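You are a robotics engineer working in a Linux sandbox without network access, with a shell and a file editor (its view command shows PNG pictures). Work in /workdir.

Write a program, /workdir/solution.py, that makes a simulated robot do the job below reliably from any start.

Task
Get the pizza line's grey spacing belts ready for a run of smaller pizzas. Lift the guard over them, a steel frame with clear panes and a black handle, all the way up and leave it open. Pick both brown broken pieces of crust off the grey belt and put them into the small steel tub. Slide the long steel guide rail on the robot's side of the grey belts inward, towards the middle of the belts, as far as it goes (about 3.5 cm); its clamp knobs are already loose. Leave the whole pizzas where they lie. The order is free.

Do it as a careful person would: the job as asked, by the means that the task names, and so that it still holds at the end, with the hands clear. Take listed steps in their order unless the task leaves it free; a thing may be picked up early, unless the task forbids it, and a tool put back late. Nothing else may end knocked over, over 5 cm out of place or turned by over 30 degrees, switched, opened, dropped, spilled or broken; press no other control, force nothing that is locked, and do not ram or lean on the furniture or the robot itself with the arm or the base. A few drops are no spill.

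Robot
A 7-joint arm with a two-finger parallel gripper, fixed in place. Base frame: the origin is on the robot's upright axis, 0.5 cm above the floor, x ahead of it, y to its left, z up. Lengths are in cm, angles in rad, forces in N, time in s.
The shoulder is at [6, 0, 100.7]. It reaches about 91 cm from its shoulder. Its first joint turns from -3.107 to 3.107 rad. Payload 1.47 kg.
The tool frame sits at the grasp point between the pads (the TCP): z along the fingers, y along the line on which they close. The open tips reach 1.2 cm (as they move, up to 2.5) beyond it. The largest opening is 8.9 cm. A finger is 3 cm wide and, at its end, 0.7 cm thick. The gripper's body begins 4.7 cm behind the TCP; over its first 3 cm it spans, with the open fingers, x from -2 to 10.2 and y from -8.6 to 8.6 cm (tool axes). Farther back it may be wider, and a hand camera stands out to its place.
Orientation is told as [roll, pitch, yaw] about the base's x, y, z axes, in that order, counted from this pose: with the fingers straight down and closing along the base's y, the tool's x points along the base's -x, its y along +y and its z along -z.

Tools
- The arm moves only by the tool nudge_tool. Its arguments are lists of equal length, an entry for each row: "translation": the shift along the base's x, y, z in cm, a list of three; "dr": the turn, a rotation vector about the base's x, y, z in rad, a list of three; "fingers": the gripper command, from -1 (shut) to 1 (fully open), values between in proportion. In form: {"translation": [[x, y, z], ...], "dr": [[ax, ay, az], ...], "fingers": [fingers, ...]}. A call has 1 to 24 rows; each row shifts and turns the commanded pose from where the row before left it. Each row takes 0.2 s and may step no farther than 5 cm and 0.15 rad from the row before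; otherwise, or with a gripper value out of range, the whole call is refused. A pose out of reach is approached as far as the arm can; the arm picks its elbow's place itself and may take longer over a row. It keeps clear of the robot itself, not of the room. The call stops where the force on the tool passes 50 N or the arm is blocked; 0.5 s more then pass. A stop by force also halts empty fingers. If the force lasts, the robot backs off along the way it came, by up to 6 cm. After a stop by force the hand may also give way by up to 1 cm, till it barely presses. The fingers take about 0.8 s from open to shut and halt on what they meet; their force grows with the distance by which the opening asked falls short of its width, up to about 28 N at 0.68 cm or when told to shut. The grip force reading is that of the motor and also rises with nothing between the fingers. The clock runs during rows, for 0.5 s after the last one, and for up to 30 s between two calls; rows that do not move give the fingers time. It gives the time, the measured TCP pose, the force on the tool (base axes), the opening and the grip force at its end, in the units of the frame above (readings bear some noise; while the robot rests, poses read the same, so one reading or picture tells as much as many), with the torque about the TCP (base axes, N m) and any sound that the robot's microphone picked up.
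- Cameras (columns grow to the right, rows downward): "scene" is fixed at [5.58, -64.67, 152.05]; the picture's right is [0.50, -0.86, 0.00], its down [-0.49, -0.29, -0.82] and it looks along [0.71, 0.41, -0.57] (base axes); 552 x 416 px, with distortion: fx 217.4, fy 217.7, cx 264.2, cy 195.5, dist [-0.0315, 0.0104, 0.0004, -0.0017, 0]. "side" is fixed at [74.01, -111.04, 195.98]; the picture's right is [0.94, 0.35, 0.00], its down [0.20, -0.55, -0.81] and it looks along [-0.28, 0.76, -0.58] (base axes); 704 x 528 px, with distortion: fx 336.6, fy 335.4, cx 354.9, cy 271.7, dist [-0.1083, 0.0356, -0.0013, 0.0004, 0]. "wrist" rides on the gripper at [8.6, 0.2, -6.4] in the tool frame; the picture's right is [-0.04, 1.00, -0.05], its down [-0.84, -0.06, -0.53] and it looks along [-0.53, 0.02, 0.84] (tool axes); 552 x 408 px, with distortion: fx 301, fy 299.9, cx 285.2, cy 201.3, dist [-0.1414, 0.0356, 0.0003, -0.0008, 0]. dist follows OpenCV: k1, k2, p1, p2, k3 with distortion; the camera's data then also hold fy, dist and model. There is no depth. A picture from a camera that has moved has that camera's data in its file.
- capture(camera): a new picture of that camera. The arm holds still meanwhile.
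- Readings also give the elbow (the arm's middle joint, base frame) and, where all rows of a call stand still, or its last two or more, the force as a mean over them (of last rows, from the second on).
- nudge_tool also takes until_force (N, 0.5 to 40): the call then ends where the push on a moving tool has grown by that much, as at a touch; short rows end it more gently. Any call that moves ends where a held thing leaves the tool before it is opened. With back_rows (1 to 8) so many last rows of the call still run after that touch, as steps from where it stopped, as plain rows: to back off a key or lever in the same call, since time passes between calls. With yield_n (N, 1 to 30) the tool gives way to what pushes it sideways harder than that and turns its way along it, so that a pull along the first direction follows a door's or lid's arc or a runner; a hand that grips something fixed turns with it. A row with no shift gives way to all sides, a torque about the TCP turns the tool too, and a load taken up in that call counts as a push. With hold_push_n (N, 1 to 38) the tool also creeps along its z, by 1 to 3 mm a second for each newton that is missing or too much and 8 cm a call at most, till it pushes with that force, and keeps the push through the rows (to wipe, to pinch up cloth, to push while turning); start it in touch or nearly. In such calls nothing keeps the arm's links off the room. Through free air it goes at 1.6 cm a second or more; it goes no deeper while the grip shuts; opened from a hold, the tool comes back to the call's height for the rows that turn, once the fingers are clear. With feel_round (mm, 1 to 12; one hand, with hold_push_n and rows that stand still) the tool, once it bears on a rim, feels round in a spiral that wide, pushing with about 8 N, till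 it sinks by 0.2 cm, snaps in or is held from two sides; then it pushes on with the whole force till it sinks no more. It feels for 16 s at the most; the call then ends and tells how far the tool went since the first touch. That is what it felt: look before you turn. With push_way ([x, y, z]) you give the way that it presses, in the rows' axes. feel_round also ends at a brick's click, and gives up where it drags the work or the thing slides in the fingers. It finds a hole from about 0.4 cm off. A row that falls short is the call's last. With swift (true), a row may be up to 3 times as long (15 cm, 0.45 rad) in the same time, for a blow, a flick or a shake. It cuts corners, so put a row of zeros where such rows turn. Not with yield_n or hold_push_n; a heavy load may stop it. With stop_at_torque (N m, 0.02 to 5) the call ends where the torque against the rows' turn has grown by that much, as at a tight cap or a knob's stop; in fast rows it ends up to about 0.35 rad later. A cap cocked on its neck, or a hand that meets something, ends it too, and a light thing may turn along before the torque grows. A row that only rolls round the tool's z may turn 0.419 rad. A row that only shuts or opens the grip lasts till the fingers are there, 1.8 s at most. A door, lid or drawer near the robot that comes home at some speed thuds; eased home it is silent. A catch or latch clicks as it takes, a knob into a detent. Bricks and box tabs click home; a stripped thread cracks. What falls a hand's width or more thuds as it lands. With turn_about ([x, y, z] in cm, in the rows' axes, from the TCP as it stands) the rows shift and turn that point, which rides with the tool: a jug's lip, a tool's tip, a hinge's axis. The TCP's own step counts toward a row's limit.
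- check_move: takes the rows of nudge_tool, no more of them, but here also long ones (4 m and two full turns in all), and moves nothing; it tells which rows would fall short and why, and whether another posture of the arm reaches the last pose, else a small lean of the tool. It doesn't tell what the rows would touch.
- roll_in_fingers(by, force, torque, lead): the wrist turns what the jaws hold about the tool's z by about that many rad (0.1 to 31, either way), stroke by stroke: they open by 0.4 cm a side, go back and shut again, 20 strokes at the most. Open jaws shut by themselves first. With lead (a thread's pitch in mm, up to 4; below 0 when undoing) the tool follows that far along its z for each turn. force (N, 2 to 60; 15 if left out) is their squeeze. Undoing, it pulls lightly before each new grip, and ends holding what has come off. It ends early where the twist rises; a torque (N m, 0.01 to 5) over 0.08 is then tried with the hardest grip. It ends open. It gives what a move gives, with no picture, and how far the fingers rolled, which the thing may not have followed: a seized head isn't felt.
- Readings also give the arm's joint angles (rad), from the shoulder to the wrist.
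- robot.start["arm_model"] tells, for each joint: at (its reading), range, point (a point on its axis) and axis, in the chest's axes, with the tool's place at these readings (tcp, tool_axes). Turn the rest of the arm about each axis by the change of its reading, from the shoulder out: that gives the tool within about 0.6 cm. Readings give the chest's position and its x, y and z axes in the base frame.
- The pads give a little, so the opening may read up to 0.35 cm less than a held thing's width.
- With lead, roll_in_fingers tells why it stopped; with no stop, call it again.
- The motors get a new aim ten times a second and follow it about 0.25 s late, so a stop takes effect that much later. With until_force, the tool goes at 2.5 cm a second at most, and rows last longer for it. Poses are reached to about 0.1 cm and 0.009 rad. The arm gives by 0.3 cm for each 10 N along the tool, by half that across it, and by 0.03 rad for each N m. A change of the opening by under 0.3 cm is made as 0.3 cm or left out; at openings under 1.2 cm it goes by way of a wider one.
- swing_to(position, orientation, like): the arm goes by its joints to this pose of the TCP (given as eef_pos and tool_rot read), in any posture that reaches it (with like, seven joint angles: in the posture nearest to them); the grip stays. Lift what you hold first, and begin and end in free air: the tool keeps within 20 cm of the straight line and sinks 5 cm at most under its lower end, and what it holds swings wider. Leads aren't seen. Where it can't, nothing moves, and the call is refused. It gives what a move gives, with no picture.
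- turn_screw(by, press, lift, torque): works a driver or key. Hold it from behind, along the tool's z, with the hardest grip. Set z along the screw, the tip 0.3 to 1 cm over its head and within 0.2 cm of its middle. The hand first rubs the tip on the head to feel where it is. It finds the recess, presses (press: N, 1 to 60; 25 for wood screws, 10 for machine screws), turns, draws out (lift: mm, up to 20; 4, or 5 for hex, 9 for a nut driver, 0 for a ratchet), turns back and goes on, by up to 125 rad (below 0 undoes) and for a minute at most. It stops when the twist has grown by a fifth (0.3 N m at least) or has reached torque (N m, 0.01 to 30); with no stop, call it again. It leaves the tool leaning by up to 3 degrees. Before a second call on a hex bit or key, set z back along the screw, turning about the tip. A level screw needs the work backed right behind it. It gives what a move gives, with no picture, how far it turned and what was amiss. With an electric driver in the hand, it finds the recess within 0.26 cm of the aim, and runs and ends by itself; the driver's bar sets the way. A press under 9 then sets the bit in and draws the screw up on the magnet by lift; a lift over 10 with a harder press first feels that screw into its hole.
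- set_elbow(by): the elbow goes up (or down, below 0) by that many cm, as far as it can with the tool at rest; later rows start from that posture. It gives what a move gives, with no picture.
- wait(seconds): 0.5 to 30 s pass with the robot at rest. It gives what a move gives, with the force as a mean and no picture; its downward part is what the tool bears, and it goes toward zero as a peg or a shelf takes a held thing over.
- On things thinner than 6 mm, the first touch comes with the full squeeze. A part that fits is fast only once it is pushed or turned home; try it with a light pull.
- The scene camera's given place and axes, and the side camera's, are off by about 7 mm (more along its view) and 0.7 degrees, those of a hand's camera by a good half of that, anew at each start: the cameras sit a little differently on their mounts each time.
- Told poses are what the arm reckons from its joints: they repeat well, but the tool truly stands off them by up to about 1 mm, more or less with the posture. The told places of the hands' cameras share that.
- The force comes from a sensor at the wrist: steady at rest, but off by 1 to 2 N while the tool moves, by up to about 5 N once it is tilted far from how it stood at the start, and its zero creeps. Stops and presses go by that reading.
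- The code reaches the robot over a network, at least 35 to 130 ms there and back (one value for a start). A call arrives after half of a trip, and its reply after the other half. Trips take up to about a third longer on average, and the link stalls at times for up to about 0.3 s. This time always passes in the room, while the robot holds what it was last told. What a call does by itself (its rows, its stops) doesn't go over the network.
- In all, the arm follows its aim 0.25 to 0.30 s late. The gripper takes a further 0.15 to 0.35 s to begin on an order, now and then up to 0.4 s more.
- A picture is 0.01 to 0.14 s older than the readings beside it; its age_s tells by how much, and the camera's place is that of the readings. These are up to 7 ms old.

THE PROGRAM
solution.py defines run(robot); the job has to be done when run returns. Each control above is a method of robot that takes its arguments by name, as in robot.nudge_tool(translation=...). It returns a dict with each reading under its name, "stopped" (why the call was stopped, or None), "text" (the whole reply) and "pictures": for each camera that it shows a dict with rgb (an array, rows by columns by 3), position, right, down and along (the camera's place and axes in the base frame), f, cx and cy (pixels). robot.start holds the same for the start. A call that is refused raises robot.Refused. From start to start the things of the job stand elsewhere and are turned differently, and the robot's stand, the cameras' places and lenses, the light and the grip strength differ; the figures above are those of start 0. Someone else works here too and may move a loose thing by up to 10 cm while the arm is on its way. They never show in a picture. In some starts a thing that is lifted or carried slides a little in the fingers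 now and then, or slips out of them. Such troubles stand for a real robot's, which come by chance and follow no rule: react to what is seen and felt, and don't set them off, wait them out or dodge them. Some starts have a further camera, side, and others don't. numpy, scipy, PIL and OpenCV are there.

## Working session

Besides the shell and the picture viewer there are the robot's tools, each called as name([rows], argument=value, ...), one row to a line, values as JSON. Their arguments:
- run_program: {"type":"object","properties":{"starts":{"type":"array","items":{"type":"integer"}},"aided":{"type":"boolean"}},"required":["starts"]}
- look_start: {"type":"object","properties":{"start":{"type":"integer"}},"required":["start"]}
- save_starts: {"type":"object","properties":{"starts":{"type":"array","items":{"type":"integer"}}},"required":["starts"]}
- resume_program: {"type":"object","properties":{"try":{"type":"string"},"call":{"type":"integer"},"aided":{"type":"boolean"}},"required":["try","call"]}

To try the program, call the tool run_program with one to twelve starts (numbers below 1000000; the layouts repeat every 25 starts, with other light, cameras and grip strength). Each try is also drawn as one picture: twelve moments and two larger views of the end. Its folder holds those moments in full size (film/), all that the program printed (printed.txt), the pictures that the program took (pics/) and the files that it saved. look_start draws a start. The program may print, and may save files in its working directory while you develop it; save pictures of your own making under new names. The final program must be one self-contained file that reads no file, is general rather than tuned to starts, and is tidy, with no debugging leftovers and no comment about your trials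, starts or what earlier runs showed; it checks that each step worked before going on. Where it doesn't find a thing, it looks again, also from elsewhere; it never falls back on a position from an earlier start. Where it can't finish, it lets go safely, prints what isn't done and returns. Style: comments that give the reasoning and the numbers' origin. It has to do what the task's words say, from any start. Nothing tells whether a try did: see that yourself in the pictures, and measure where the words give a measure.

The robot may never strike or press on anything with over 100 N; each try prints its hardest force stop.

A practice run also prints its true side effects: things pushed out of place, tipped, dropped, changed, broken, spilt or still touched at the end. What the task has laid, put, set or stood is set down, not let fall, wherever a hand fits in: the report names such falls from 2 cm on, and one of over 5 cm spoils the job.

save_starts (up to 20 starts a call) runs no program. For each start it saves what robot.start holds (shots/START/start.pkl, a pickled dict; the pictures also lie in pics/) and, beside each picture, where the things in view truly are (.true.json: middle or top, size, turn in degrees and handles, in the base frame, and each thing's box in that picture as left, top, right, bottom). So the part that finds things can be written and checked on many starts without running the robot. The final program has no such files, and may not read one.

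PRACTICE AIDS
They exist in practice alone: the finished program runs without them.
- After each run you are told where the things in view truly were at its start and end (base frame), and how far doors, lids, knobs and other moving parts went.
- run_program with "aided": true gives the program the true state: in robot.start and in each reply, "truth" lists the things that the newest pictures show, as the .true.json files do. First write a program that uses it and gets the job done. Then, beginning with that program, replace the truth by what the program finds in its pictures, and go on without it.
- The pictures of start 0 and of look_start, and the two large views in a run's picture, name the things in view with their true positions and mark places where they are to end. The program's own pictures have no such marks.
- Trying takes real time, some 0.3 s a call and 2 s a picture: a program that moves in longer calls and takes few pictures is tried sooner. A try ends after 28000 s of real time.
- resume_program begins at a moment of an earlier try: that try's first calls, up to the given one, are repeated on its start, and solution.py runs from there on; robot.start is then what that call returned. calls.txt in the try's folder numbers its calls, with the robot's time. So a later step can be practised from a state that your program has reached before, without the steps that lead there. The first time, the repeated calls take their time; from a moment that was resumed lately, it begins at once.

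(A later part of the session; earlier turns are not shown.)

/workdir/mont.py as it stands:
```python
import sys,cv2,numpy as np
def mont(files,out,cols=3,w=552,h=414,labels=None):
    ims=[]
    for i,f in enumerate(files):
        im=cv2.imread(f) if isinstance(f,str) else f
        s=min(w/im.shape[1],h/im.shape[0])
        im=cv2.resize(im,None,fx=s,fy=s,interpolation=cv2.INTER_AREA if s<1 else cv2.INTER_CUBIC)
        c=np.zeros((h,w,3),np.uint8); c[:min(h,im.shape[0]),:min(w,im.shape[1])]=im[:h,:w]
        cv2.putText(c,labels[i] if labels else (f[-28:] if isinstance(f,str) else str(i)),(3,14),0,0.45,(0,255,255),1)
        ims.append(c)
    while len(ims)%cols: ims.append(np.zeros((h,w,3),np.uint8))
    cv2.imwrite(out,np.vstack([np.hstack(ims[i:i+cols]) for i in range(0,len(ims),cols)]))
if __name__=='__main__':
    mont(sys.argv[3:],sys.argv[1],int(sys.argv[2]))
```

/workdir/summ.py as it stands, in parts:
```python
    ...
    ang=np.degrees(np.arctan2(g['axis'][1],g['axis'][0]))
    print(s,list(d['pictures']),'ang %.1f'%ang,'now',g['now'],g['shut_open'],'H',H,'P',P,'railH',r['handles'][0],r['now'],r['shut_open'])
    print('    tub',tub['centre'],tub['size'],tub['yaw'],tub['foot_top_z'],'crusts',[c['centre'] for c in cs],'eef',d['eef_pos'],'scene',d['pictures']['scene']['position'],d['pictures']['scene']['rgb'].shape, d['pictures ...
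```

View /workdir/tmp/a.png

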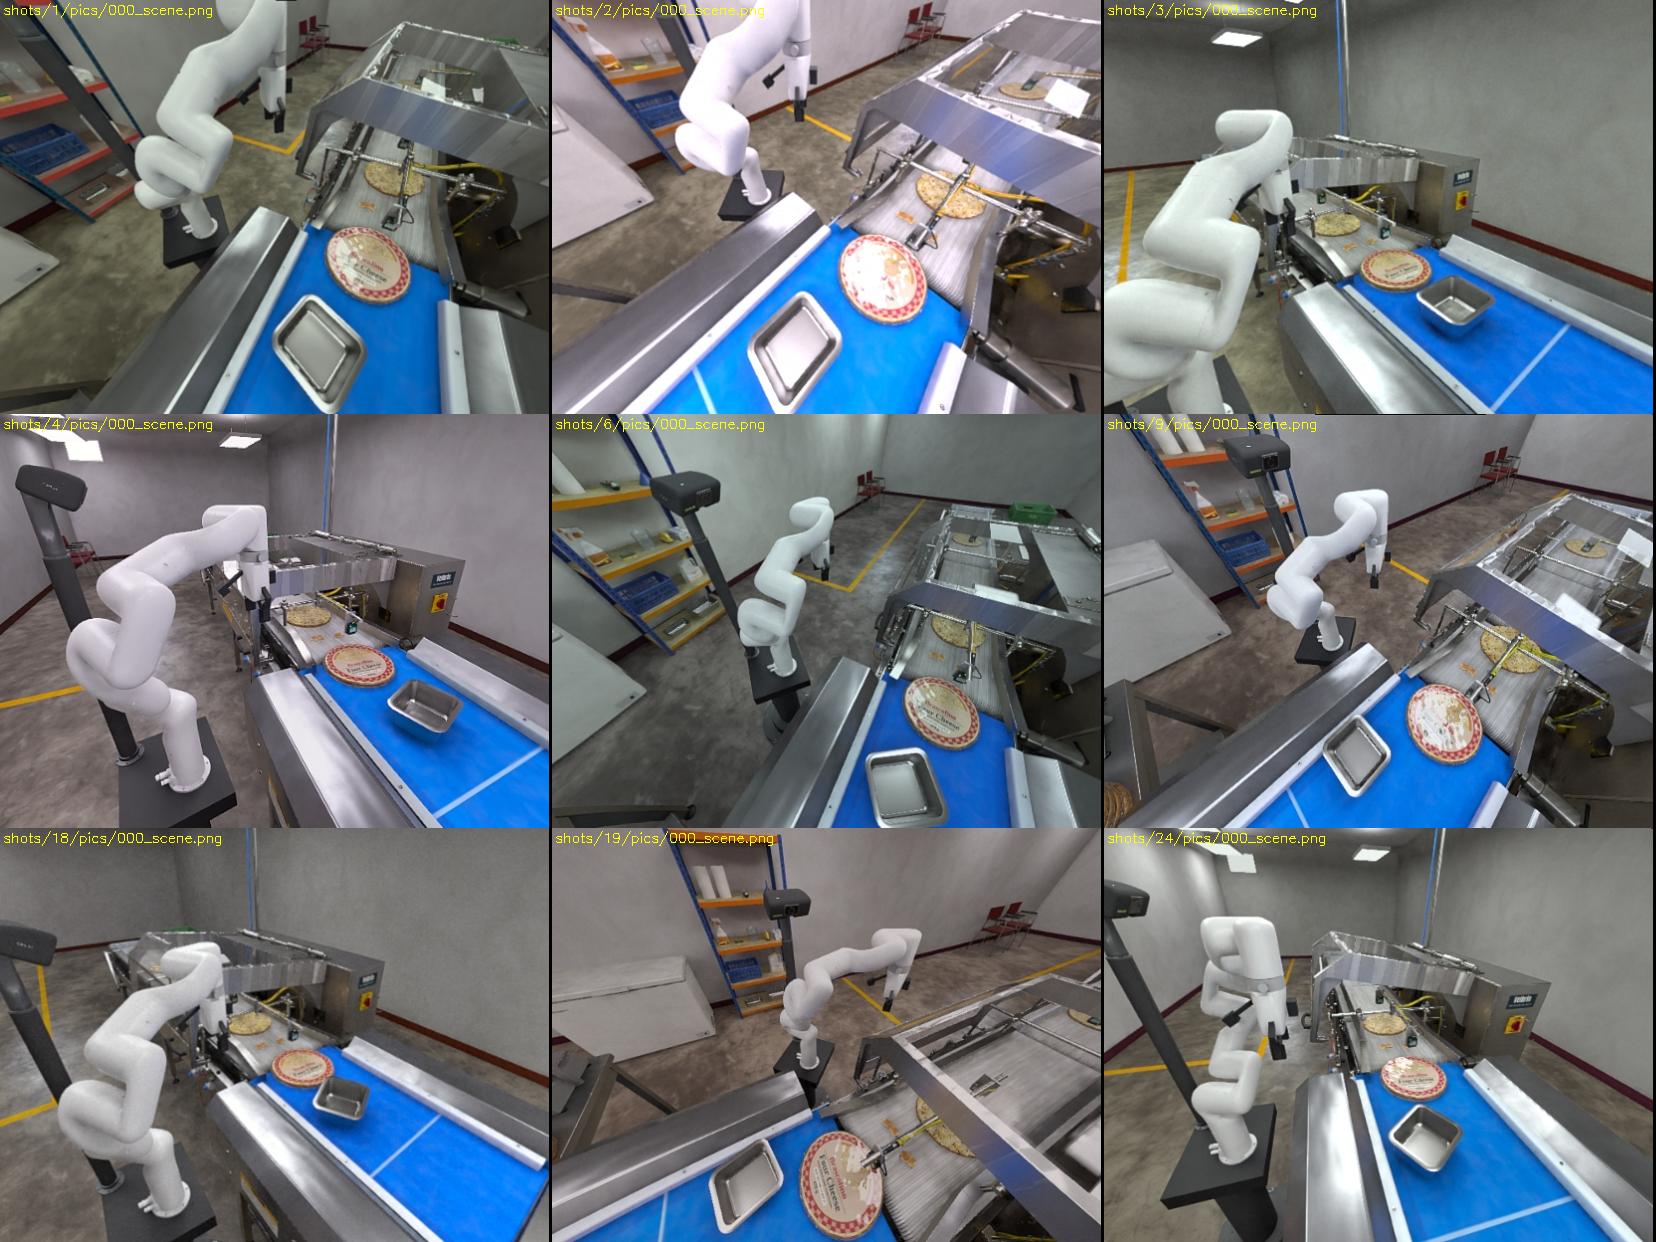

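View /workdir/tmp/b.png

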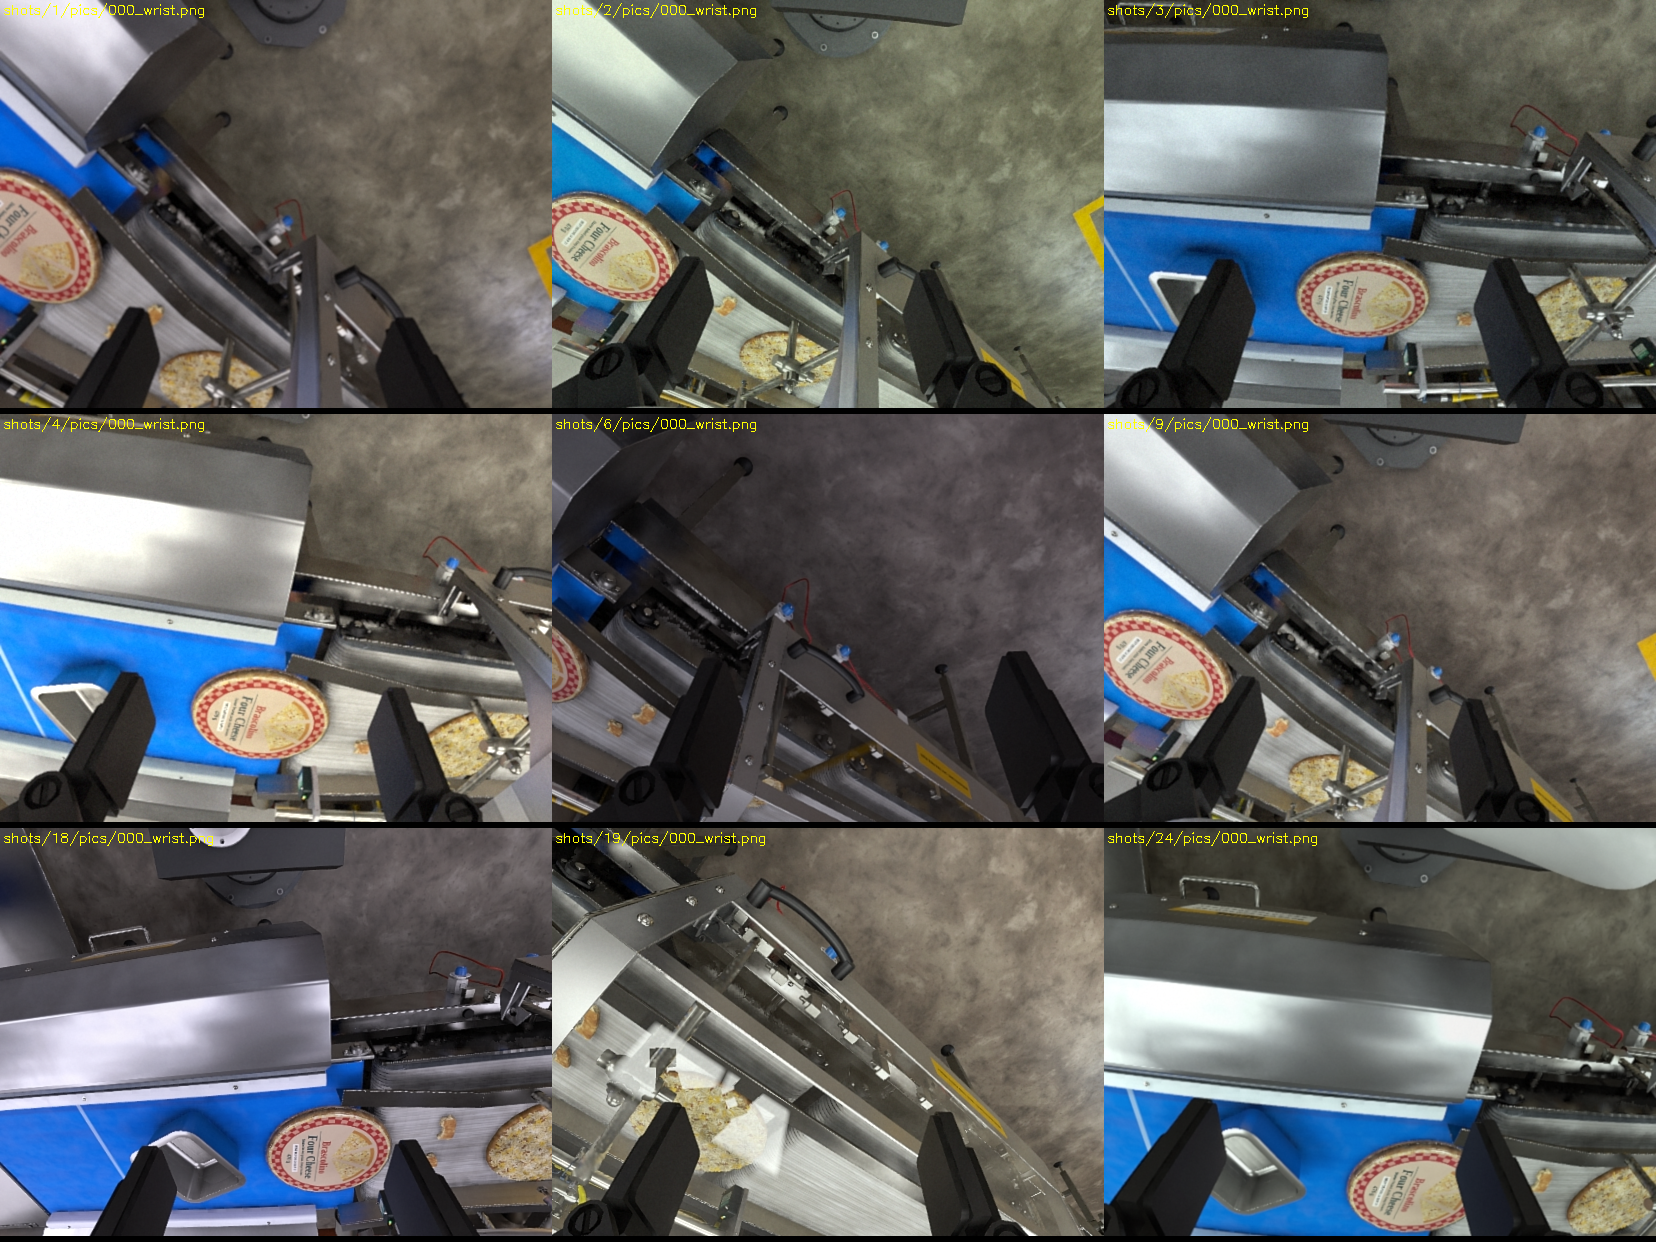

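View /workdir/tmp/c.png

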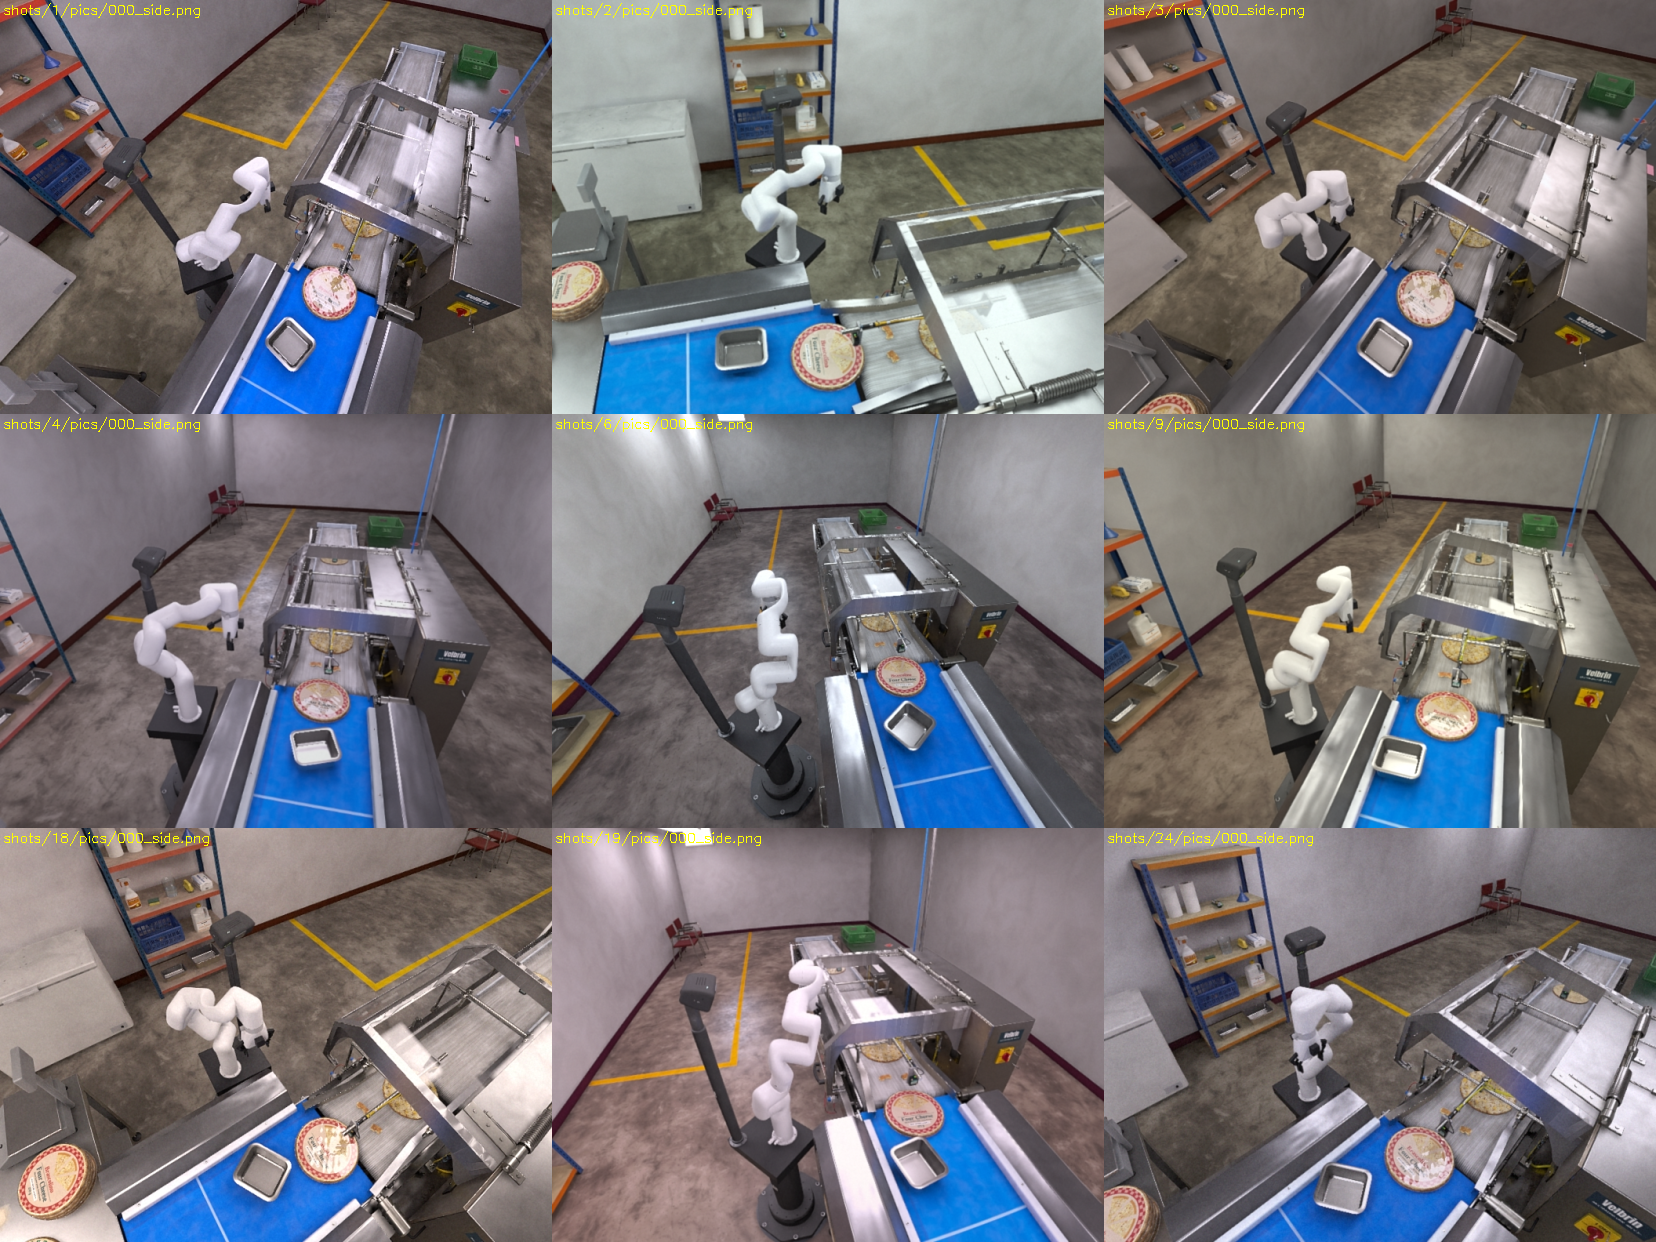

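```bash
cd /workdir; cat > dev.py <<'E'
import json,pickle,glob,numpy as np,sys,cv2
np.set_printoptions(precision=2,suppress=True,linewidth=200)
def things(s): return json.load(open(f'shots/{s}/pics/000_scene.true.json'))['things']
def start(s): return pickle.load(open(f'shots/{s}/start.pkl','rb'))
def mframe(T):
    """machine frame: x inward (across the belt), y downstream, z up; origin under the rail's handle at belt height-ish"""
    g=[t for t in T if t['name']=='guard lid'][0]
    r=[t for t in T if 'rail' in t['name']][0]
    P=np.array(g['pivot']); ax=np.array(r['axis']); ax/=np.linalg.norm(ax)
    H=np.array(r['handles'][0])-ax*r['now']
    d=P-H
    yaw=np.arctan2(d[1],d[0])-np.radians(35.72)
    R=np.array([[np.cos(yaw),-np.sin(yaw),0],[np.sin(yaw),np.cos(yaw),0],[0,0,1]])
    o=H.copy(); o[2]=(H[2]+P[2]-28.0)/2-8.5
    return o,R,yaw
E
cat > summ2.py <<'E'
from dev import *
np.set_printoptions(precision=1,suppress=True,linewidth=200)
e=[]
for s in range(25):
    T=things(s); o,R,yaw=mframe(T)
    g=[t for t in T if t['name']=='guard lid'][0]
    r=[t for t in T if 'rail' in t['name']][0]
    tub=[t for t in T if 'tub' in t['name']][0]
    cs=[t for t in T if 'crust' in t['name']]
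    m=lambda p:(np.array(p)-o)@R
    e.append(np.degrees(np.arctan2(r['axis'][1],r['axis'][0])-yaw))
    def cy(c):
        k=m(c['corners']); d=k[1]-k[0]+k[2]-k[3]; d2=k[1]-k[2]+k[0]-k[3]
        if np.linalg.norm(d2)>np.linalg.norm(d): d,d2=d2,d
        return '%.0f %.1fx%.1f'%(np.degrees(np.arctan2(d[1],d[0]))%180,np.linalg.norm(d)/2,np.linalg.norm(d2)/2)
    print(s,'yaw %.1f'%np.degrees(yaw),'z %.1f'%o[2],'sh',m([0,0,100.7]),'now',g['now'],'H',m(g['handles'][0]),'P',m(g['pivot']),'tub',m(tub['centre']),'cr',[(m(c['centre']).round(1).tolist(),cy(c),round(float(np.hypot(*(np.array(c['centre'][:2])-[6,0]))))) for c in cs])
print(np.mean(e),np.std(e))
E
python3 summ2.py
```

```text
0 yaw -43.8 z 89.5 sh [-64.8 -49.   11.2] now 6.3 H [-26.9   6.5   5.3] P [61.3 44.1 36.5] tub [ 15.9 -65.8   4. ] cr [([12.1, -10.9, 0.6], '4 6.2x2.5', 80), ([23.1, -12.8, 0.6], '17 4.3x2.9', 90)]
1 yaw -48.5 z 90.4 sh [-60.1 -50.2  10.3] now 7.9 H [-27.7   6.5   7.7] P [61.4 44.1 36.5] tub [  9.4 -68.8   3.8] cr [([12.1, -10.9, 0.6], '4 6.1x2.6', 77), ([23.1, -12.8, 0.6], '17 4.3x2.8', 86)]
2 yaw -42.0 z 90.0 sh [-58.7 -44.6  10.7] now 8.1 H [-27.8   6.4   7.9] P [61.3 44.1 36.5] tub [ 10.5 -69.2   3.8] cr [([12.1, -10.9, 0.6], '5 6.1x2.5', 73), ([23.1, -12.8, 0.5], '17 4.3x2.9', 82)]
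3 yaw -5.0 z 90.3 sh [-59.7 -44.   10.4] now 6.6 H [-27.1   6.4   5.8] P [61.3 44.1 36.5] tub [ 13.3 -67.7   3.9] cr [([12.1, -10.9, 0.6], '4 6.1x2.6', 73), ([23.0, -12.9, 0.6], '17 4.2x2.9', 83)]
4 yaw -6.4 z 90.1 sh [-57.9 -45.5  10.6] now -0.0 H [-23.    6.5  -4.2] P [61.3 44.1 36.5] tub [ 15.7 -69.3   3.8] cr [([12.1, -10.8, 0.6], '4 6.1x2.5', 72), ([23.0, -12.8, 0.6], '16 4.3x2.9', 81)]
5 yaw -6.7 z 90.2 sh [-58.1 -49.   10.5] now 10.2 H [-28.9   6.5  11.3] P [61.3 44.1 36.5] tub [ 12.9 -68.2   3.9] cr [([12.1, -11.0, 0.6], '4 6.2x2.5', 74), ([23.1, -12.9, 0.6], '16 4.3x2.9', 83)]
6 yaw -51.5 z 89.9 sh [-61.5 -48.5  10.8] now -0.0 H [-22.9   6.5  -4.2] P [61.3 44.1 36.5] tub [  8.7 -69.5   4. ] cr [([12.0, -10.9, 0.6], '4 6.1x2.5', 77), ([23.0, -12.8, 0.6], '17 4.2x2.9', 87)]
7 yaw -42.5 z 89.7 sh [-55.1 -42.9  11. ] now -0.0 H [-22.9   6.5  -4.3] P [61.4 44.2 36.5] tub [ 10.8 -68.1   3.7] cr [([12.1, -10.9, 0.6], '4 6.2x2.5', 69), ([23.1, -12.8, 0.5], '17 4.3x2.9', 78)]
8 yaw -51.7 z 90.9 sh [-64.7 -43.3   9.8] now 8.7 H [-28.1   6.5   9. ] P [61.4 44.1 36.5] tub [ 13.  -65.7   3.9] cr [([12.1, -10.8, 0.6], '4 6.1x2.6', 78), ([23.1, -12.7, 0.5], '16 4.3x2.9', 88)]
9 yaw -41.4 z 90.1 sh [-58.8 -46.7  10.6] now 7.5 H [-27.5   6.5   7.2] P [61.4 44.1 36.5] tub [  3.2 -68.3   3.8] cr [([12.1, -10.9, 0.6], '4 6.1x2.5', 74), ([23.1, -12.9, 0.6], '16 4.3x2.9', 83)]
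10 yaw -42.8 z 90.5 sh [-61.8 -48.4  10.2] now 9.6 H [-28.5   6.6  10.4] P [61.4 44.1 36.5] tub [  7.  -69.8   3.8] cr [([12.1, -10.9, 0.6], '4 6.1x2.5', 77), ([23.0, -12.8, 0.6], '17 4.3x2.9', 86)]
11 yaw -40.6 z 90.4 sh [-57.3 -43.5  10.3] now 6.7 H [-27.1   6.4   5.9] P [61.4 44.1 36.5] tub [ 15.5 -68.9   3.8] cr [([12.1, -10.9, 0.6], '4 6.1x2.5', 71), ([23.0, -12.8, 0.6], '17 4.3x2.9', 80)]
12 yaw -47.5 z 90.8 sh [-53.3 -44.8   9.9] now -0.0 H [-22.9   6.5  -4.3] P [61.4 44.1 36.5] tub [ 12.9 -66.8   3.9] cr [([12.1, -10.9, 0.6], '4 6.1x2.5', 68), ([23.0, -12.8, 0.5], '17 4.4x2.8', 77)]
13 yaw -42.6 z 89.8 sh [-58.9 -37.1  10.9] now -0.0 H [-22.9   6.5  -4.3] P [61.3 44.1 36.5] tub [ 14.7 -68.3   3.8] cr [([12.1, -10.9, 0.6], '4 6.1x2.6', 70), ([23.0, -12.8, 0.5], '16 4.3x2.8', 80)]
14 yaw -49.4 z 91.0 sh [-59.2 -44.2   9.7] now 6.4 H [-27.    6.5   5.4] P [61.3 44.1 36.5] tub [ 12.  -67.4   3.9] cr [([12.0, -10.9, 0.6], '4 6.1x2.5', 73), ([23.0, -12.8, 0.6], '17 4.3x2.8', 83)]
15 yaw -42.8 z 90.0 sh [-63.  -33.1  10.7] now 6.3 H [-26.9   6.6   5.2] P [61.4 44.1 36.5] tub [  2.5 -66.8   3.8] cr [([12.1, -10.9, 0.6], '4 6.1x2.5', 73), ([23.0, -12.8, 0.5], '17 4.2x2.9', 83)]
16 yaw -51.1 z 90.8 sh [-58.  -51.    9.9] now -0.0 H [-22.9   6.5  -4.3] P [61.4 44.1 36.5] tub [ 17.7 -68.2   3.7] cr [([12.2, -10.9, 0.6], '4 6.1x2.5', 75), ([23.1, -12.8, 0.5], '17 4.3x2.9', 84)]
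17 yaw -48.4 z 89.6 sh [-60.5 -45.9  11.1] now -0.0 H [-23.    6.5  -4.3] P [61.3 44.1 36.5] tub [ 11.9 -68.2   3.9] cr [([12.1, -10.9, 0.6], '4 6.1x2.5', 75), ([23.0, -12.8, 0.5], '17 4.3x2.9', 85)]
18 yaw 4.1 z 89.0 sh [-58.4 -50.4  11.7] now 6.7 H [-27.2   6.5   6. ] P [61.3 44.1 36.5] tub [  9.8 -66.1   4. ] cr [([12.0, -10.9, 0.6], '4 6.1x2.5', 76), ([23.0, -12.8, 0.6], '16 4.3x2.8', 84)]
19 yaw -41.9 z 90.0 sh [-48.8 -27.   10.7] now -0.0 H [-22.9   6.5  -4.3] P [61.3 44.1 36.5] tub [  4.9 -64.8   3.8] cr [([12.2, -10.9, 0.6], '4 6.1x2.5', 58), ([23.0, -12.8, 0.5], '16 4.3x2.9', 68)]
20 yaw -50.2 z 89.5 sh [-56.9 -44.2  11.2] now -0.0 H [-22.9   6.4  -4.2] P [61.4 44.1 36.5] tub [ 10.5 -69.4   3.9] cr [([12.1, -10.9, 0.6], '4 6.1x2.6', 71), ([23.0, -12.8, 0.6], '17 4.3x2.8', 81)]
21 yaw -49.3 z 89.5 sh [-54.7 -44.7  11.2] now -0.0 H [-22.9   6.5  -4.3] P [61.4 44.1 36.5] tub [ 17.  -67.7   3.7] cr [([12.2, -10.9, 0.6], '4 6.2x2.6', 69), ([23.0, -12.8, 0.5], '17 4.3x2.9', 79)]
22 yaw -43.7 z 90.1 sh [-64.  -44.5  10.6] now -0.0 H [-22.9   6.5  -4.2] P [61.3 44.1 36.5] tub [ 15.3 -67.8   3.8] cr [([12.1, -10.8, 0.6], '5 6.1x2.6', 78), ([23.1, -12.8, 0.6], '17 4.2x2.9', 87)]
23 yaw -50.6 z 89.8 sh [-56.6 -48.5  10.9] now 9.0 H [-28.2   6.5   9.4] P [61.3 44.1 36.5] tub [ 22.6 -69.1   4. ] cr [([12.2, -10.9, 0.6], '4 6.1x2.5', 73), ([23.0, -12.8, 0.5], '17 4.3x2.8', 82)]
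24 yaw -1.3 z 90.8 sh [-60.6 -43.8   9.9] now 10.4 H [-29.    6.4  11.6] P [61.3 44.1 36.5] tub [  7.  -69.3   3.7] cr [([12.0, -10.8, 0.6], '4 6.1x2.6', 74), ([23.0, -12.8, 0.6], '17 4.3x2.9', 84)]
-0.12097942460461424 0.12164383909341764
```

```bash
cd /workdir; sed -i 's/35.72/35.84/' dev.py; cat > summ3.py <<'E'
from dev import *
from scipy.spatial.transform import Rotation as Ro
D=np.diag([-1.,1,-1])
for s in range(25):
    d=start(s); w=d['pictures']['wrist']
    R=Ro.from_euler('xyz',d['tool_rot']).as_matrix()@D
    print(s,'cam',(w['position']-d['eef_pos'])@R,'along',w['along']@R,'f',w['f'],w['rgb'].shape,w['dist'][:2],w['model'],'q',np.array(d['joint angles']),d['gripper_width'], d['pictures']['scene']['model'],d['pictures']['scene']['dist'][0])
E
python3 summ3.py
cat > ortho.py <<'E'
from dev import *
from mont import mont
def project(p,P):
    P=np.asarray(P,float)
    Q=(P-np.array(p['position']))@np.array([p['right'],p['down'],p['along']]).T
    x=Q[...,0]/Q[...,2];y=Q[...,1]/Q[...,2]
    k1,k2,p1,p2,k3=p['dist'];r2=x*x+y*y
    g=1+k1*r2+k2*r2*r2+k3*r2**3
    u=p['f']*(x*g+2*p1*x*y+p2*(r2+2*x*x))+p['cx'];v=p['fy']*(y*g+p1*(r2+2*y*y)+2*p2*x*y)+p['cy']
    bad=(Q[...,2]<=0)|(r2>4)
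    return np.stack([np.where(bad,-1e4,u),np.where(bad,-1e4,v)],-1)
def ortho(p,o,R,z,x0,x1,y0,y1,k):
    X,Y=np.meshgrid(np.arange(x0,x1,1/k),np.arange(y1,y0,-1/k))
    uv=project(p,np.stack([X,Y,X*0+z],-1)@R.T+o).astype(np.float32)
    return cv2.remap(p['rgb'][...,::-1],uv[...,0],uv[...,1],cv2.INTER_CUBIC)
def grid(im,x0,x1,y0,y1,k,st=10):
    im=im.copy()
    for x in range(int(np.ceil(x0/st))*st,int(x1),st):
        for y in range(int(np.ceil(y0/st))*st,int(y1),st):
            cv2.drawMarker(im,(int((x-x0)*k),int((y1-y)*k)),(0,255,0),0,5,1)
        cv2.putText(im,str(x),(int((x-x0)*k)-8,12),0,0.4,(0,255,255),1)
    for y in range(int(np.ceil(y0/st))*st,int(y1),st): cv2.putText(im,str(y),(0,int((y1-y)*k)+4),0,0.4,(0,255,255),1)
    return im
if __name__=='__main__':
    B=(-50,70,-130,40,7)
    L=[]
    for s in range(25):
        o,R,_=mframe(things(s)); d=start(s)
        for c in ('side','scene'): L.append(ortho(d['pictures'][c],o,R,0,*B))
    cv2.imwrite('tmp/a.png',grid(np.median(L,0).astype(np.uint8),*B))
E
python3 ortho.py
```

```text
0 cam [ 8.62  0.3  -6.47] along [-0.54  0.02  0.84] f 301.0 (408, 552, 3) [-0.14  0.04] radial q [ 1.46 -0.92 -0.56  1.69 -0.56  2.21 -2.41] 8.89 radial -0.0315
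1 cam [ 8.93 -0.33 -6.17] along [-0.45 -0.03  0.89] f 277.3 (408, 552, 3) [-0.11  0.03] radial q [ 1.68 -0.77 -0.89  1.42 -0.7   2.14 -2.61] 8.88 radial 0.0255
2 cam [ 8.54  0.08 -6.43] along [-0.52  0.02  0.85] f 266.2 (408, 552, 3) [-0.12  0.03] radial q [ 1.51 -0.93 -0.57  1.69 -0.57  2.21 -2.37] 8.88 radial 0.01
3 cam [ 8.7   0.07 -6.34] along [-0.58 -0.    0.81] f 295.2 (408, 552, 3) [-0.14  0.04] radial q [ 1.35 -0.8  -0.56  1.71 -0.45  2.1  -2.44] 8.87 radial 0.0131
4 cam [ 9.32  0.46 -6.56] along [-0.57  0.03  0.82] f 301.0 (408, 552, 3) [-0.13  0.03] radial q [ 0.7  -0.59 -0.34  1.75 -0.2   1.96 -2.8 ] 8.88 radial 0.0024
5 cam [ 8.74  0.2  -6.46] along [-0.49 -0.04  0.87] f 319.2 (408, 552, 3) [-0.09  0.02] radial q [ 1.03 -0.67 -0.46  1.74 -0.3   2.   -2.61] 8.89 radial -0.0174
6 cam [ 8.96 -0.25 -6.81] along [-0.59 -0.06  0.81] f 349.8 (408, 552, 3) [-0.14  0.03] radial q [ 1.25 -0.67 -0.47  1.74 -0.32  2.   -2.41] 8.88 radial -0.0416
7 cam [ 8.56 -0.46 -6.2 ] along [-0.58 -0.03  0.82] f 275.1 (408, 552, 3) [-0.1   0.02] radial q [ 1.52 -0.93 -0.57  1.68 -0.57  2.22 -2.36] 8.88 radial -0.0305
8 cam [ 9.26  0.67 -6.25] along [-0.56 -0.03  0.83] f 322.2 (408, 552, 3) [-0.1   0.03] radial q [ 1.82 -0.63 -0.93  1.44 -0.56  2.04 -2.42] 8.89 radial 0.0063
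9 cam [ 9.16  0.16 -6.78] along [-0.52  0.02  0.86] f 270.4 (408, 552, 3) [-0.09  0.03] radial q [ 1.35 -0.83 -0.56  1.71 -0.48  2.12 -2.47] 8.88 radial 0.02
10 cam [ 8.72 -0.31 -6.54] along [-0.58  0.07  0.81] f 314.0 (408, 552, 3) [-0.07  0.02] radial q [ 1.52 -0.93 -0.57  1.68 -0.57  2.22 -2.36] 8.88 radial 0.0216
11 cam [ 8.58  0.55 -6.22] along [-0.47  0.07  0.88] f 273.8 (408, 552, 3) [-0.09  0.02] radial q [ 1.53 -0.93 -0.57  1.69 -0.57  2.22 -2.34] 8.88 radial 0.0079
12 cam [ 9.35 -0.06 -6.29] along [-0.53  0.03  0.85] f 329.8 (408, 552, 3) [-0.1   0.01] radial q [ 1.47 -0.92 -0.57  1.69 -0.56  2.21 -2.41] 8.9 radial -0.0066
13 cam [ 9.54  0.47 -6.57] along [-0.5   0.03  0.86] f 328.0 (408, 552, 3) [-0.13  0.04] radial q [ 1.26 -0.67 -0.47  1.74 -0.31  2.   -2.4 ] 8.88 radial 0.0051
14 cam [ 9.52  0.01 -6.6 ] along [-0.59 -0.04  0.81] f 273.0 (408, 552, 3) [-0.08  0.01] radial q [ 1.25 -0.67 -0.47  1.73 -0.32  2.   -2.41] 8.88 radial -0.0261
15 cam [ 9.06  0.29 -6.41] along [-0.51  0.04  0.86] f 276.6 (408, 552, 3) [-0.1   0.03] radial q [ 1.83 -0.62 -0.93  1.45 -0.55  2.03 -2.4 ] 8.88 radial -0.0437
16 cam [ 8.88  0.23 -6.75] along [-0.57 -0.04  0.82] f 282.6 (408, 552, 3) [-0.11  0.02] radial q [ 1.28 -0.67 -0.46  1.74 -0.31  2.   -2.36] 8.88 radial 0.0194
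17 cam [ 8.86 -0.41 -6.55] along [-0.56 -0.02  0.82] f 291.2 (408, 552, 3) [-0.08  0.01] radial q [ 1.26 -0.67 -0.47  1.74 -0.31  2.   -2.39] 8.89 radial -0.0235
18 cam [ 9.6   0.27 -6.7 ] along [-0.46 -0.05  0.89] f 258.1 (408, 552, 3) [-0.09  0.03] radial q [ 0.9  -0.58 -0.31  1.75 -0.18  1.95 -2.57] 8.87 radial -0.0474
19 cam [ 9.18  0.32 -6.42] along [-0.53 -0.02  0.85] f 310.6 (408, 552, 3) [-0.13  0.02] radial q [ 1.44 -0.37 -0.84  1.48 -0.29  1.91 -2.6 ] 8.88 radial 0.0127
20 cam [ 8.56  0.16 -6.45] along [-0.46  0.04  0.89] f 273.4 (408, 552, 3) [-0.14  0.03] radial q [ 1.25 -0.67 -0.47  1.74 -0.32  2.   -2.4 ] 8.88 radial 0.0284
21 cam [ 8.69  0.36 -6.47] along [-0.5  -0.04  0.87] f 337.3 (408, 552, 3) [-0.13  0.03] radial q [ 1.28 -0.67 -0.46  1.74 -0.31  2.   -2.37] 8.88 radial 0.0247
22 cam [ 9.44  0.54 -6.83] along [-0.48  0.07  0.87] f 266.9 (408, 552, 3) [-0.11  0.03] radial q [ 1.28 -0.67 -0.46  1.74 -0.31  2.   -2.37] 8.88 radial 0.0024
23 cam [ 8.82  0.43 -6.81] along [-0.5   0.01  0.86] f 311.4 (408, 552, 3) [-0.07  0.  ] radial q [ 1.27 -0.67 -0.47  1.74 -0.31  2.   -2.38] 8.88 radial -0.0076
24 cam [ 8.89  0.16 -6.7 ] along [-0.45  0.06  0.89] f 298.4 (408, 552, 3) [-0.07 -0.  ] radial q [-1.89 -0.88  0.57  1.7   0.53  2.17  1.96] 8.87 radial 0.0141
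```

View /workdir/tmp/a.png

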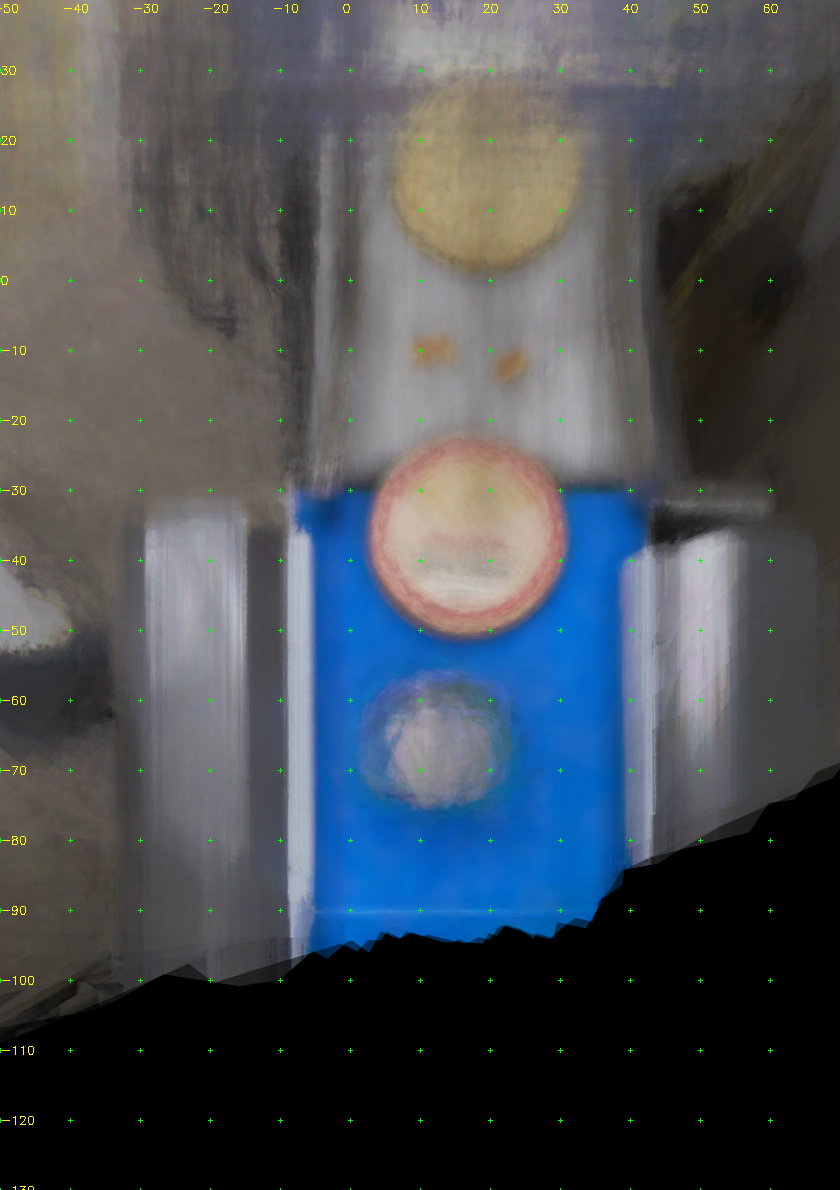

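```bash
cd /workdir; cat > lib0.py <<'E'
import numpy as np, cv2, pickle
from scipy.spatial.transform import Rotation
np.set_printoptions(precision=2,suppress=True,linewidth=200)
DOWN=np.diag([-1.,1,-1])
def rot(v): return cv2.Rodrigues(np.asarray(v,float))[0]
def rotvec(R): return Rotation.from_matrix(R).as_rotvec()
def tool_axes(r): return Rotation.from_euler('xyz',r['tool_rot']).as_matrix()@DOWN
def rpy(R): return Rotation.from_matrix(R@DOWN).as_euler('xyz').tolist()
def aim(h,t,roll=0):
    h,t=np.radians([h,t])
    z=np.array([np.sin(t)*np.cos(h),np.sin(t)*np.sin(h),-np.cos(t)])
    x=np.array([np.cos(t)*np.cos(h),np.cos(t)*np.sin(h),np.sin(t)])
    return np.column_stack([x,np.cross(z,x),z])@rot([0,0,np.radians(roll)])
class Kin:
    def __init__(s,st):
        m=st['arm_model']; c=np.array(st['chest position'])
        s.q0=np.array(m['at']); s.lo,s.hi=np.array(m['range']).T
        s.pt=np.array(m['point'])+c; s.ax=np.array(m['axis']); s.ax/=np.linalg.norm(s.ax,axis=1)[:,None]
        s.tcp=np.array(m['tcp'])+c; s.R=Rotation.from_matrix(np.array(m['tool_axes']).T).as_matrix()
    def fk(s,q):
        R=np.eye(3);t=np.zeros(3);P=[];A=[]
        for i in range(7):
            p=R@s.pt[i]+t; a=R@s.ax[i]; P.append(p);A.append(a)
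            M=rot(a*(q[i]-s.q0[i])); R=M@R; t=M@(t-p)+p
        return R@s.tcp+t,R@s.R,np.array(P),np.array(A)
    def ik(s,p,R,q=None,n=100):
        if q is None: q=np.array([np.arctan2(p[1],p[0]-6),0,0,1.3,0,0.5,0])
        q=np.array(q,float); ref=q.copy()
        for i in range(n):
            pp,RR,P,A=s.fk(q)
            e=np.r_[(p-pp)/30,rotvec(R@RR.T)]
            if np.linalg.norm(e)<3e-4: break
            J=np.vstack([np.cross(A,pp-P).T/30,A.T])
            dq=J.T@np.linalg.solve(J@J.T+1e-3*np.eye(6),e)
            dq*=min(1,0.3/np.abs(dq).max())
            q=np.clip(q+dq,s.lo+.02,s.hi-.02)
        return q,np.linalg.norm(e)
def mframe(T):
    g=[t for t in T if t['name']=='guard lid'][0]
    r=[t for t in T if 'rail' in t['name']][0]
    P=np.array(g['pivot']); ax=np.array(r['axis']); ax/=np.linalg.norm(ax)
    H=np.array(r['handles'][0])-ax*r['now']
    d=P-H
    yaw=np.arctan2(d[1],d[0])-np.radians(35.84)
    o=H.copy(); o[2]=(H[2]+P[2]-28.0)/2-8.5
    return o,rot([0,0,yaw]),yaw
def brief(r): return 't %.1f pos %s F %s w %.2f g %.1f q %s stop %s'%(r['t'],np.array(r['eef_pos']),np.array(r['wrist_force']),r['gripper_width'],r['grip_force'],np.array(r['joint angles']),r['stopped'])
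E
cat > ex1.py <<'E'
def run(robot):
    st=robot.start; K=Kin(st); o,M,yaw=mframe(st['truth'])
    log=[]
    views=[((-15,-45,35),30,70),((5,-65,25),0,30),((0,-35,25),45,70),((10,-35,20),70,80),((22,-35,18),100,90),((15,-32,10),60,90),((-5,-22,20),10,70),((-8,-20,12),15,90),((-20,-22,15),50,90),((-25,-17,5),90,70),((-40,-10,5),45,80),((-42,6,0),0,80),((-42,6,15),0,70),((-42,-10,30),30,90)]
    for p,h,t in views:
        P=o+M@p; R=M@aim(h,t)
        q,e=K.ik(P,R)
        print('view',p,h,t,q,e)
        try: r=robot.swing_to(position=P.tolist(),orientation=rpy(R),like=q.tolist())
        except robot.Refused as x: print('refused',x); continue
        print(brief(r))
        c=robot.capture(camera='wrist')
        if not log: print(r['text']); print(r.keys()); print(c['text']); print(c.keys())
        log.append(c)
    r=robot.nudge_tool(translation=[[0,0,1]],dr=[[0,0,0]],fingers=[0]); print(r['text'],r.keys(),list(r['pictures']))
    r=robot.check_move(translation=[[0,0,1],[60,0,0]],dr=[[0,0,0]]*2,fingers=[0,0]); print(r)
    for f in (-0.5,-1,0.5,0.0,-0.25):
        r=robot.nudge_tool(translation=[[0,0,0]],dr=[[0,0,0]],fingers=[f]); print(f,brief(r))
    pickle.dump((o,M,log),open('log.pkl','wb'))
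E
cat lib0.py ex1.py > solution.py
```

```text
(no output)
```

run_program(starts=[12], aided=true)

```text
start 12: the program ran to its end; ended at 48 s after 33 calls; force stops 0; side effects: none; picture: runs/003_start12/film.png
truly, at the start (base frame, cm): guard lid middle [109.1, 11.8, 116.2], turned to -0.0 degrees (shut 0.0, open 52.0); piece of crust middle [69.2, -25.3, 91.4]; scrap tub middle [28.5, -63.7, 94.7], turned -107.0 degrees; piece of crust middle [75.1, -34.6, 91.3]; aisle side guide rail middle [93.4, 12.4, 97.6], slid to 0.0 (shut 0.0, open 3.5); aisle side entry clamp knob middle [69.5, -8.7, 107.6], turned to 180.0 degrees (shut 0.0, open 180.0)
truly, at the end (base frame, cm): guard lid middle [109.1, 11.8, 116.2], turned to -0.0 degrees (shut 0.0, open 52.0); piece of crust middle [69.2, -25.3, 91.4]; scrap tub middle [28.5, -63.7, 94.7], turned -107.0 degrees; piece of crust middle [75.1, -34.6, 91.3]; aisle side guide rail middle [93.4, 12.4, 97.6], slid to -0.0 (shut 0.0, open 3.5)
truly, parts that move: guard lid turns from 0 (shut) to 52 (open) degrees: -0 at the start, -0 to -0 on the way, -0 at the end; aisle side guide rail slides from 0 (shut) to 35 (open) mm: 0 at the start, 0 to 0 on the way, -0 at the end; aisle side entry clamp knob turns from 0 (shut) to 180 (open) degrees: 180 at the start, 180 to 180 on the way, 180 at the end; cabinet side entry clamp knob turns from 0 (shut) to 180 (open) degrees: 0 at the start, 0 to 0 on the way, 0 at the end; first air knob turns from 0 (shut) to 270 (open) degrees: 180 at the start, 180 to 180 on the way, 180 at the end; second air knob turns from 0 (shut) to 270 (open) degrees: 180 at the start, 180 to 180 on the way, 180 at the end
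41.1
eef_pos: [33.29, 15.26, 121.83]
tool_rot: [-0.939, 1.567, 1.894]
wrist_force: [-2.0, -0.1, -0.8]
wrist_torque: [0.09, -0.17, 0.0]
gripper_width: 4.45
grip_force: 0.0
joint angles: [0.541, -1.103, 0.489, 2.705, -1.178, 1.051, 1.658]
elbow: [-15.88, -10.28, 118.0]
joints allow a turn about the tool's z of: [1.571, -4.712]
chest position: [0.01, -0.01, 100.71]
chest axes: [[1.0, 0.0, 0.0], [0.0, 1.0, 0.0], [0.0, 0.0, 1.0]] dict_keys(['stopped', 'text', 't', 'eef_pos', 'tool_rot', 'wrist_force', 'wrist_torque', 'gripper_width', 'grip_force', 'joint angles', 'elbow', "joints allow a turn about the tool's z of", 'chest position', 'chest axes', 'truth', 'pictures']) []
{'stopped': None, 'text': 'would fall short: row 2 (row 2: the arm is stretched; short by 2.0 cm and 0.0 rad; no clear posture reaches the last pose from here)', 'would fall short': 'row 2 (row 2: the arm is stretched; short by 2.0 cm and 0.0 rad; no clear posture reaches the last pose from here)', 'truth': [{'name': 'guard lid', 'centre': [109.1, 11.8, 116.2], 'handles': [[58.3, 12.3, 86.5]], 'moves': 'turns', 'axis': [0.74, 0.67, 0.0], 'pivot': [143.0, -24.4, 127.3], 'now': -0.0, 'shut_open': [0.0, 52.0]}, {'name': 'piece of crust', 'centre': [69.2, -25.3, 91.4], 'corners': [[72.1, -26.7, 91.6], [67.4, -22.6, 91.5], [65.9, -24.3, 91.0], [70.1, -28.6, 91.5]], 'top_z': 92.1}, {'name': 'scrap tub', 'centre': [28.5, -63.7, 94.7], 'size': [19.5, 17.1, 7.8], 'yaw': -107.0, 'tilt': 0, 'foot_top_z': [90.8, 98.6]}, {'name': 'piece of crust', 'centre': [75.1, -34.6, 91.3], 'corners': [[77.7, -34.7, 91.6], [73.6, -32.6, 91.2], [72.6, -35.0, 91.4], [76.0, -37.3, 91.3]], 'top_z': 92.0}, {'name': 'aisle side guide rail', 'centre': [93.4, 12.4, 97.6], 'handles': [[69.0, -9.0, 99.3]], 'moves': 'slides', 'axis': [0.67, -0.74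, 0.0], 'now': -0.0, 'shut_open': [0.0, 3.5]}], 'pictures': {}}
-0.5 t 42.5 pos [ 33.29  15.26 121.82] F [-1.8  0.  -0.8] w 2.24 g 0.1 q [ 0.54 -1.1   0.49  2.71 -1.18  1.05  1.66] stop None
-1 t 43.9 pos [ 33.29  15.26 121.83] F [-1.9  0.  -0.7] w 0.00 g 20.6 q [ 0.54 -1.1   0.49  2.71 -1.18  1.05  1.66] stop None
0.5 t 45.5 pos [ 33.29  15.26 121.82] F [-2.  -0.1 -0.7] w 6.59 g 0.1 q [ 0.54 -1.1   0.49  2.71 -1.18  1.05  1.66] stop None
0.0 t 46.7 pos [ 33.29  15.26 121.82] F [-1.9  0.  -0.7] w 4.45 g 0.0 q [ 0.54 -1.1   0.49  2.71 -1.18  1.05  1.66] stop None
-0.25 t 48.1 pos [ 33.29  15.26 121.83] F [-2.  -0.1 -0.7] w 3.33 g 0.0 q [ 0.54 -1.1   0.49  2.71 -1.18  1.05  1.66] stop None
```

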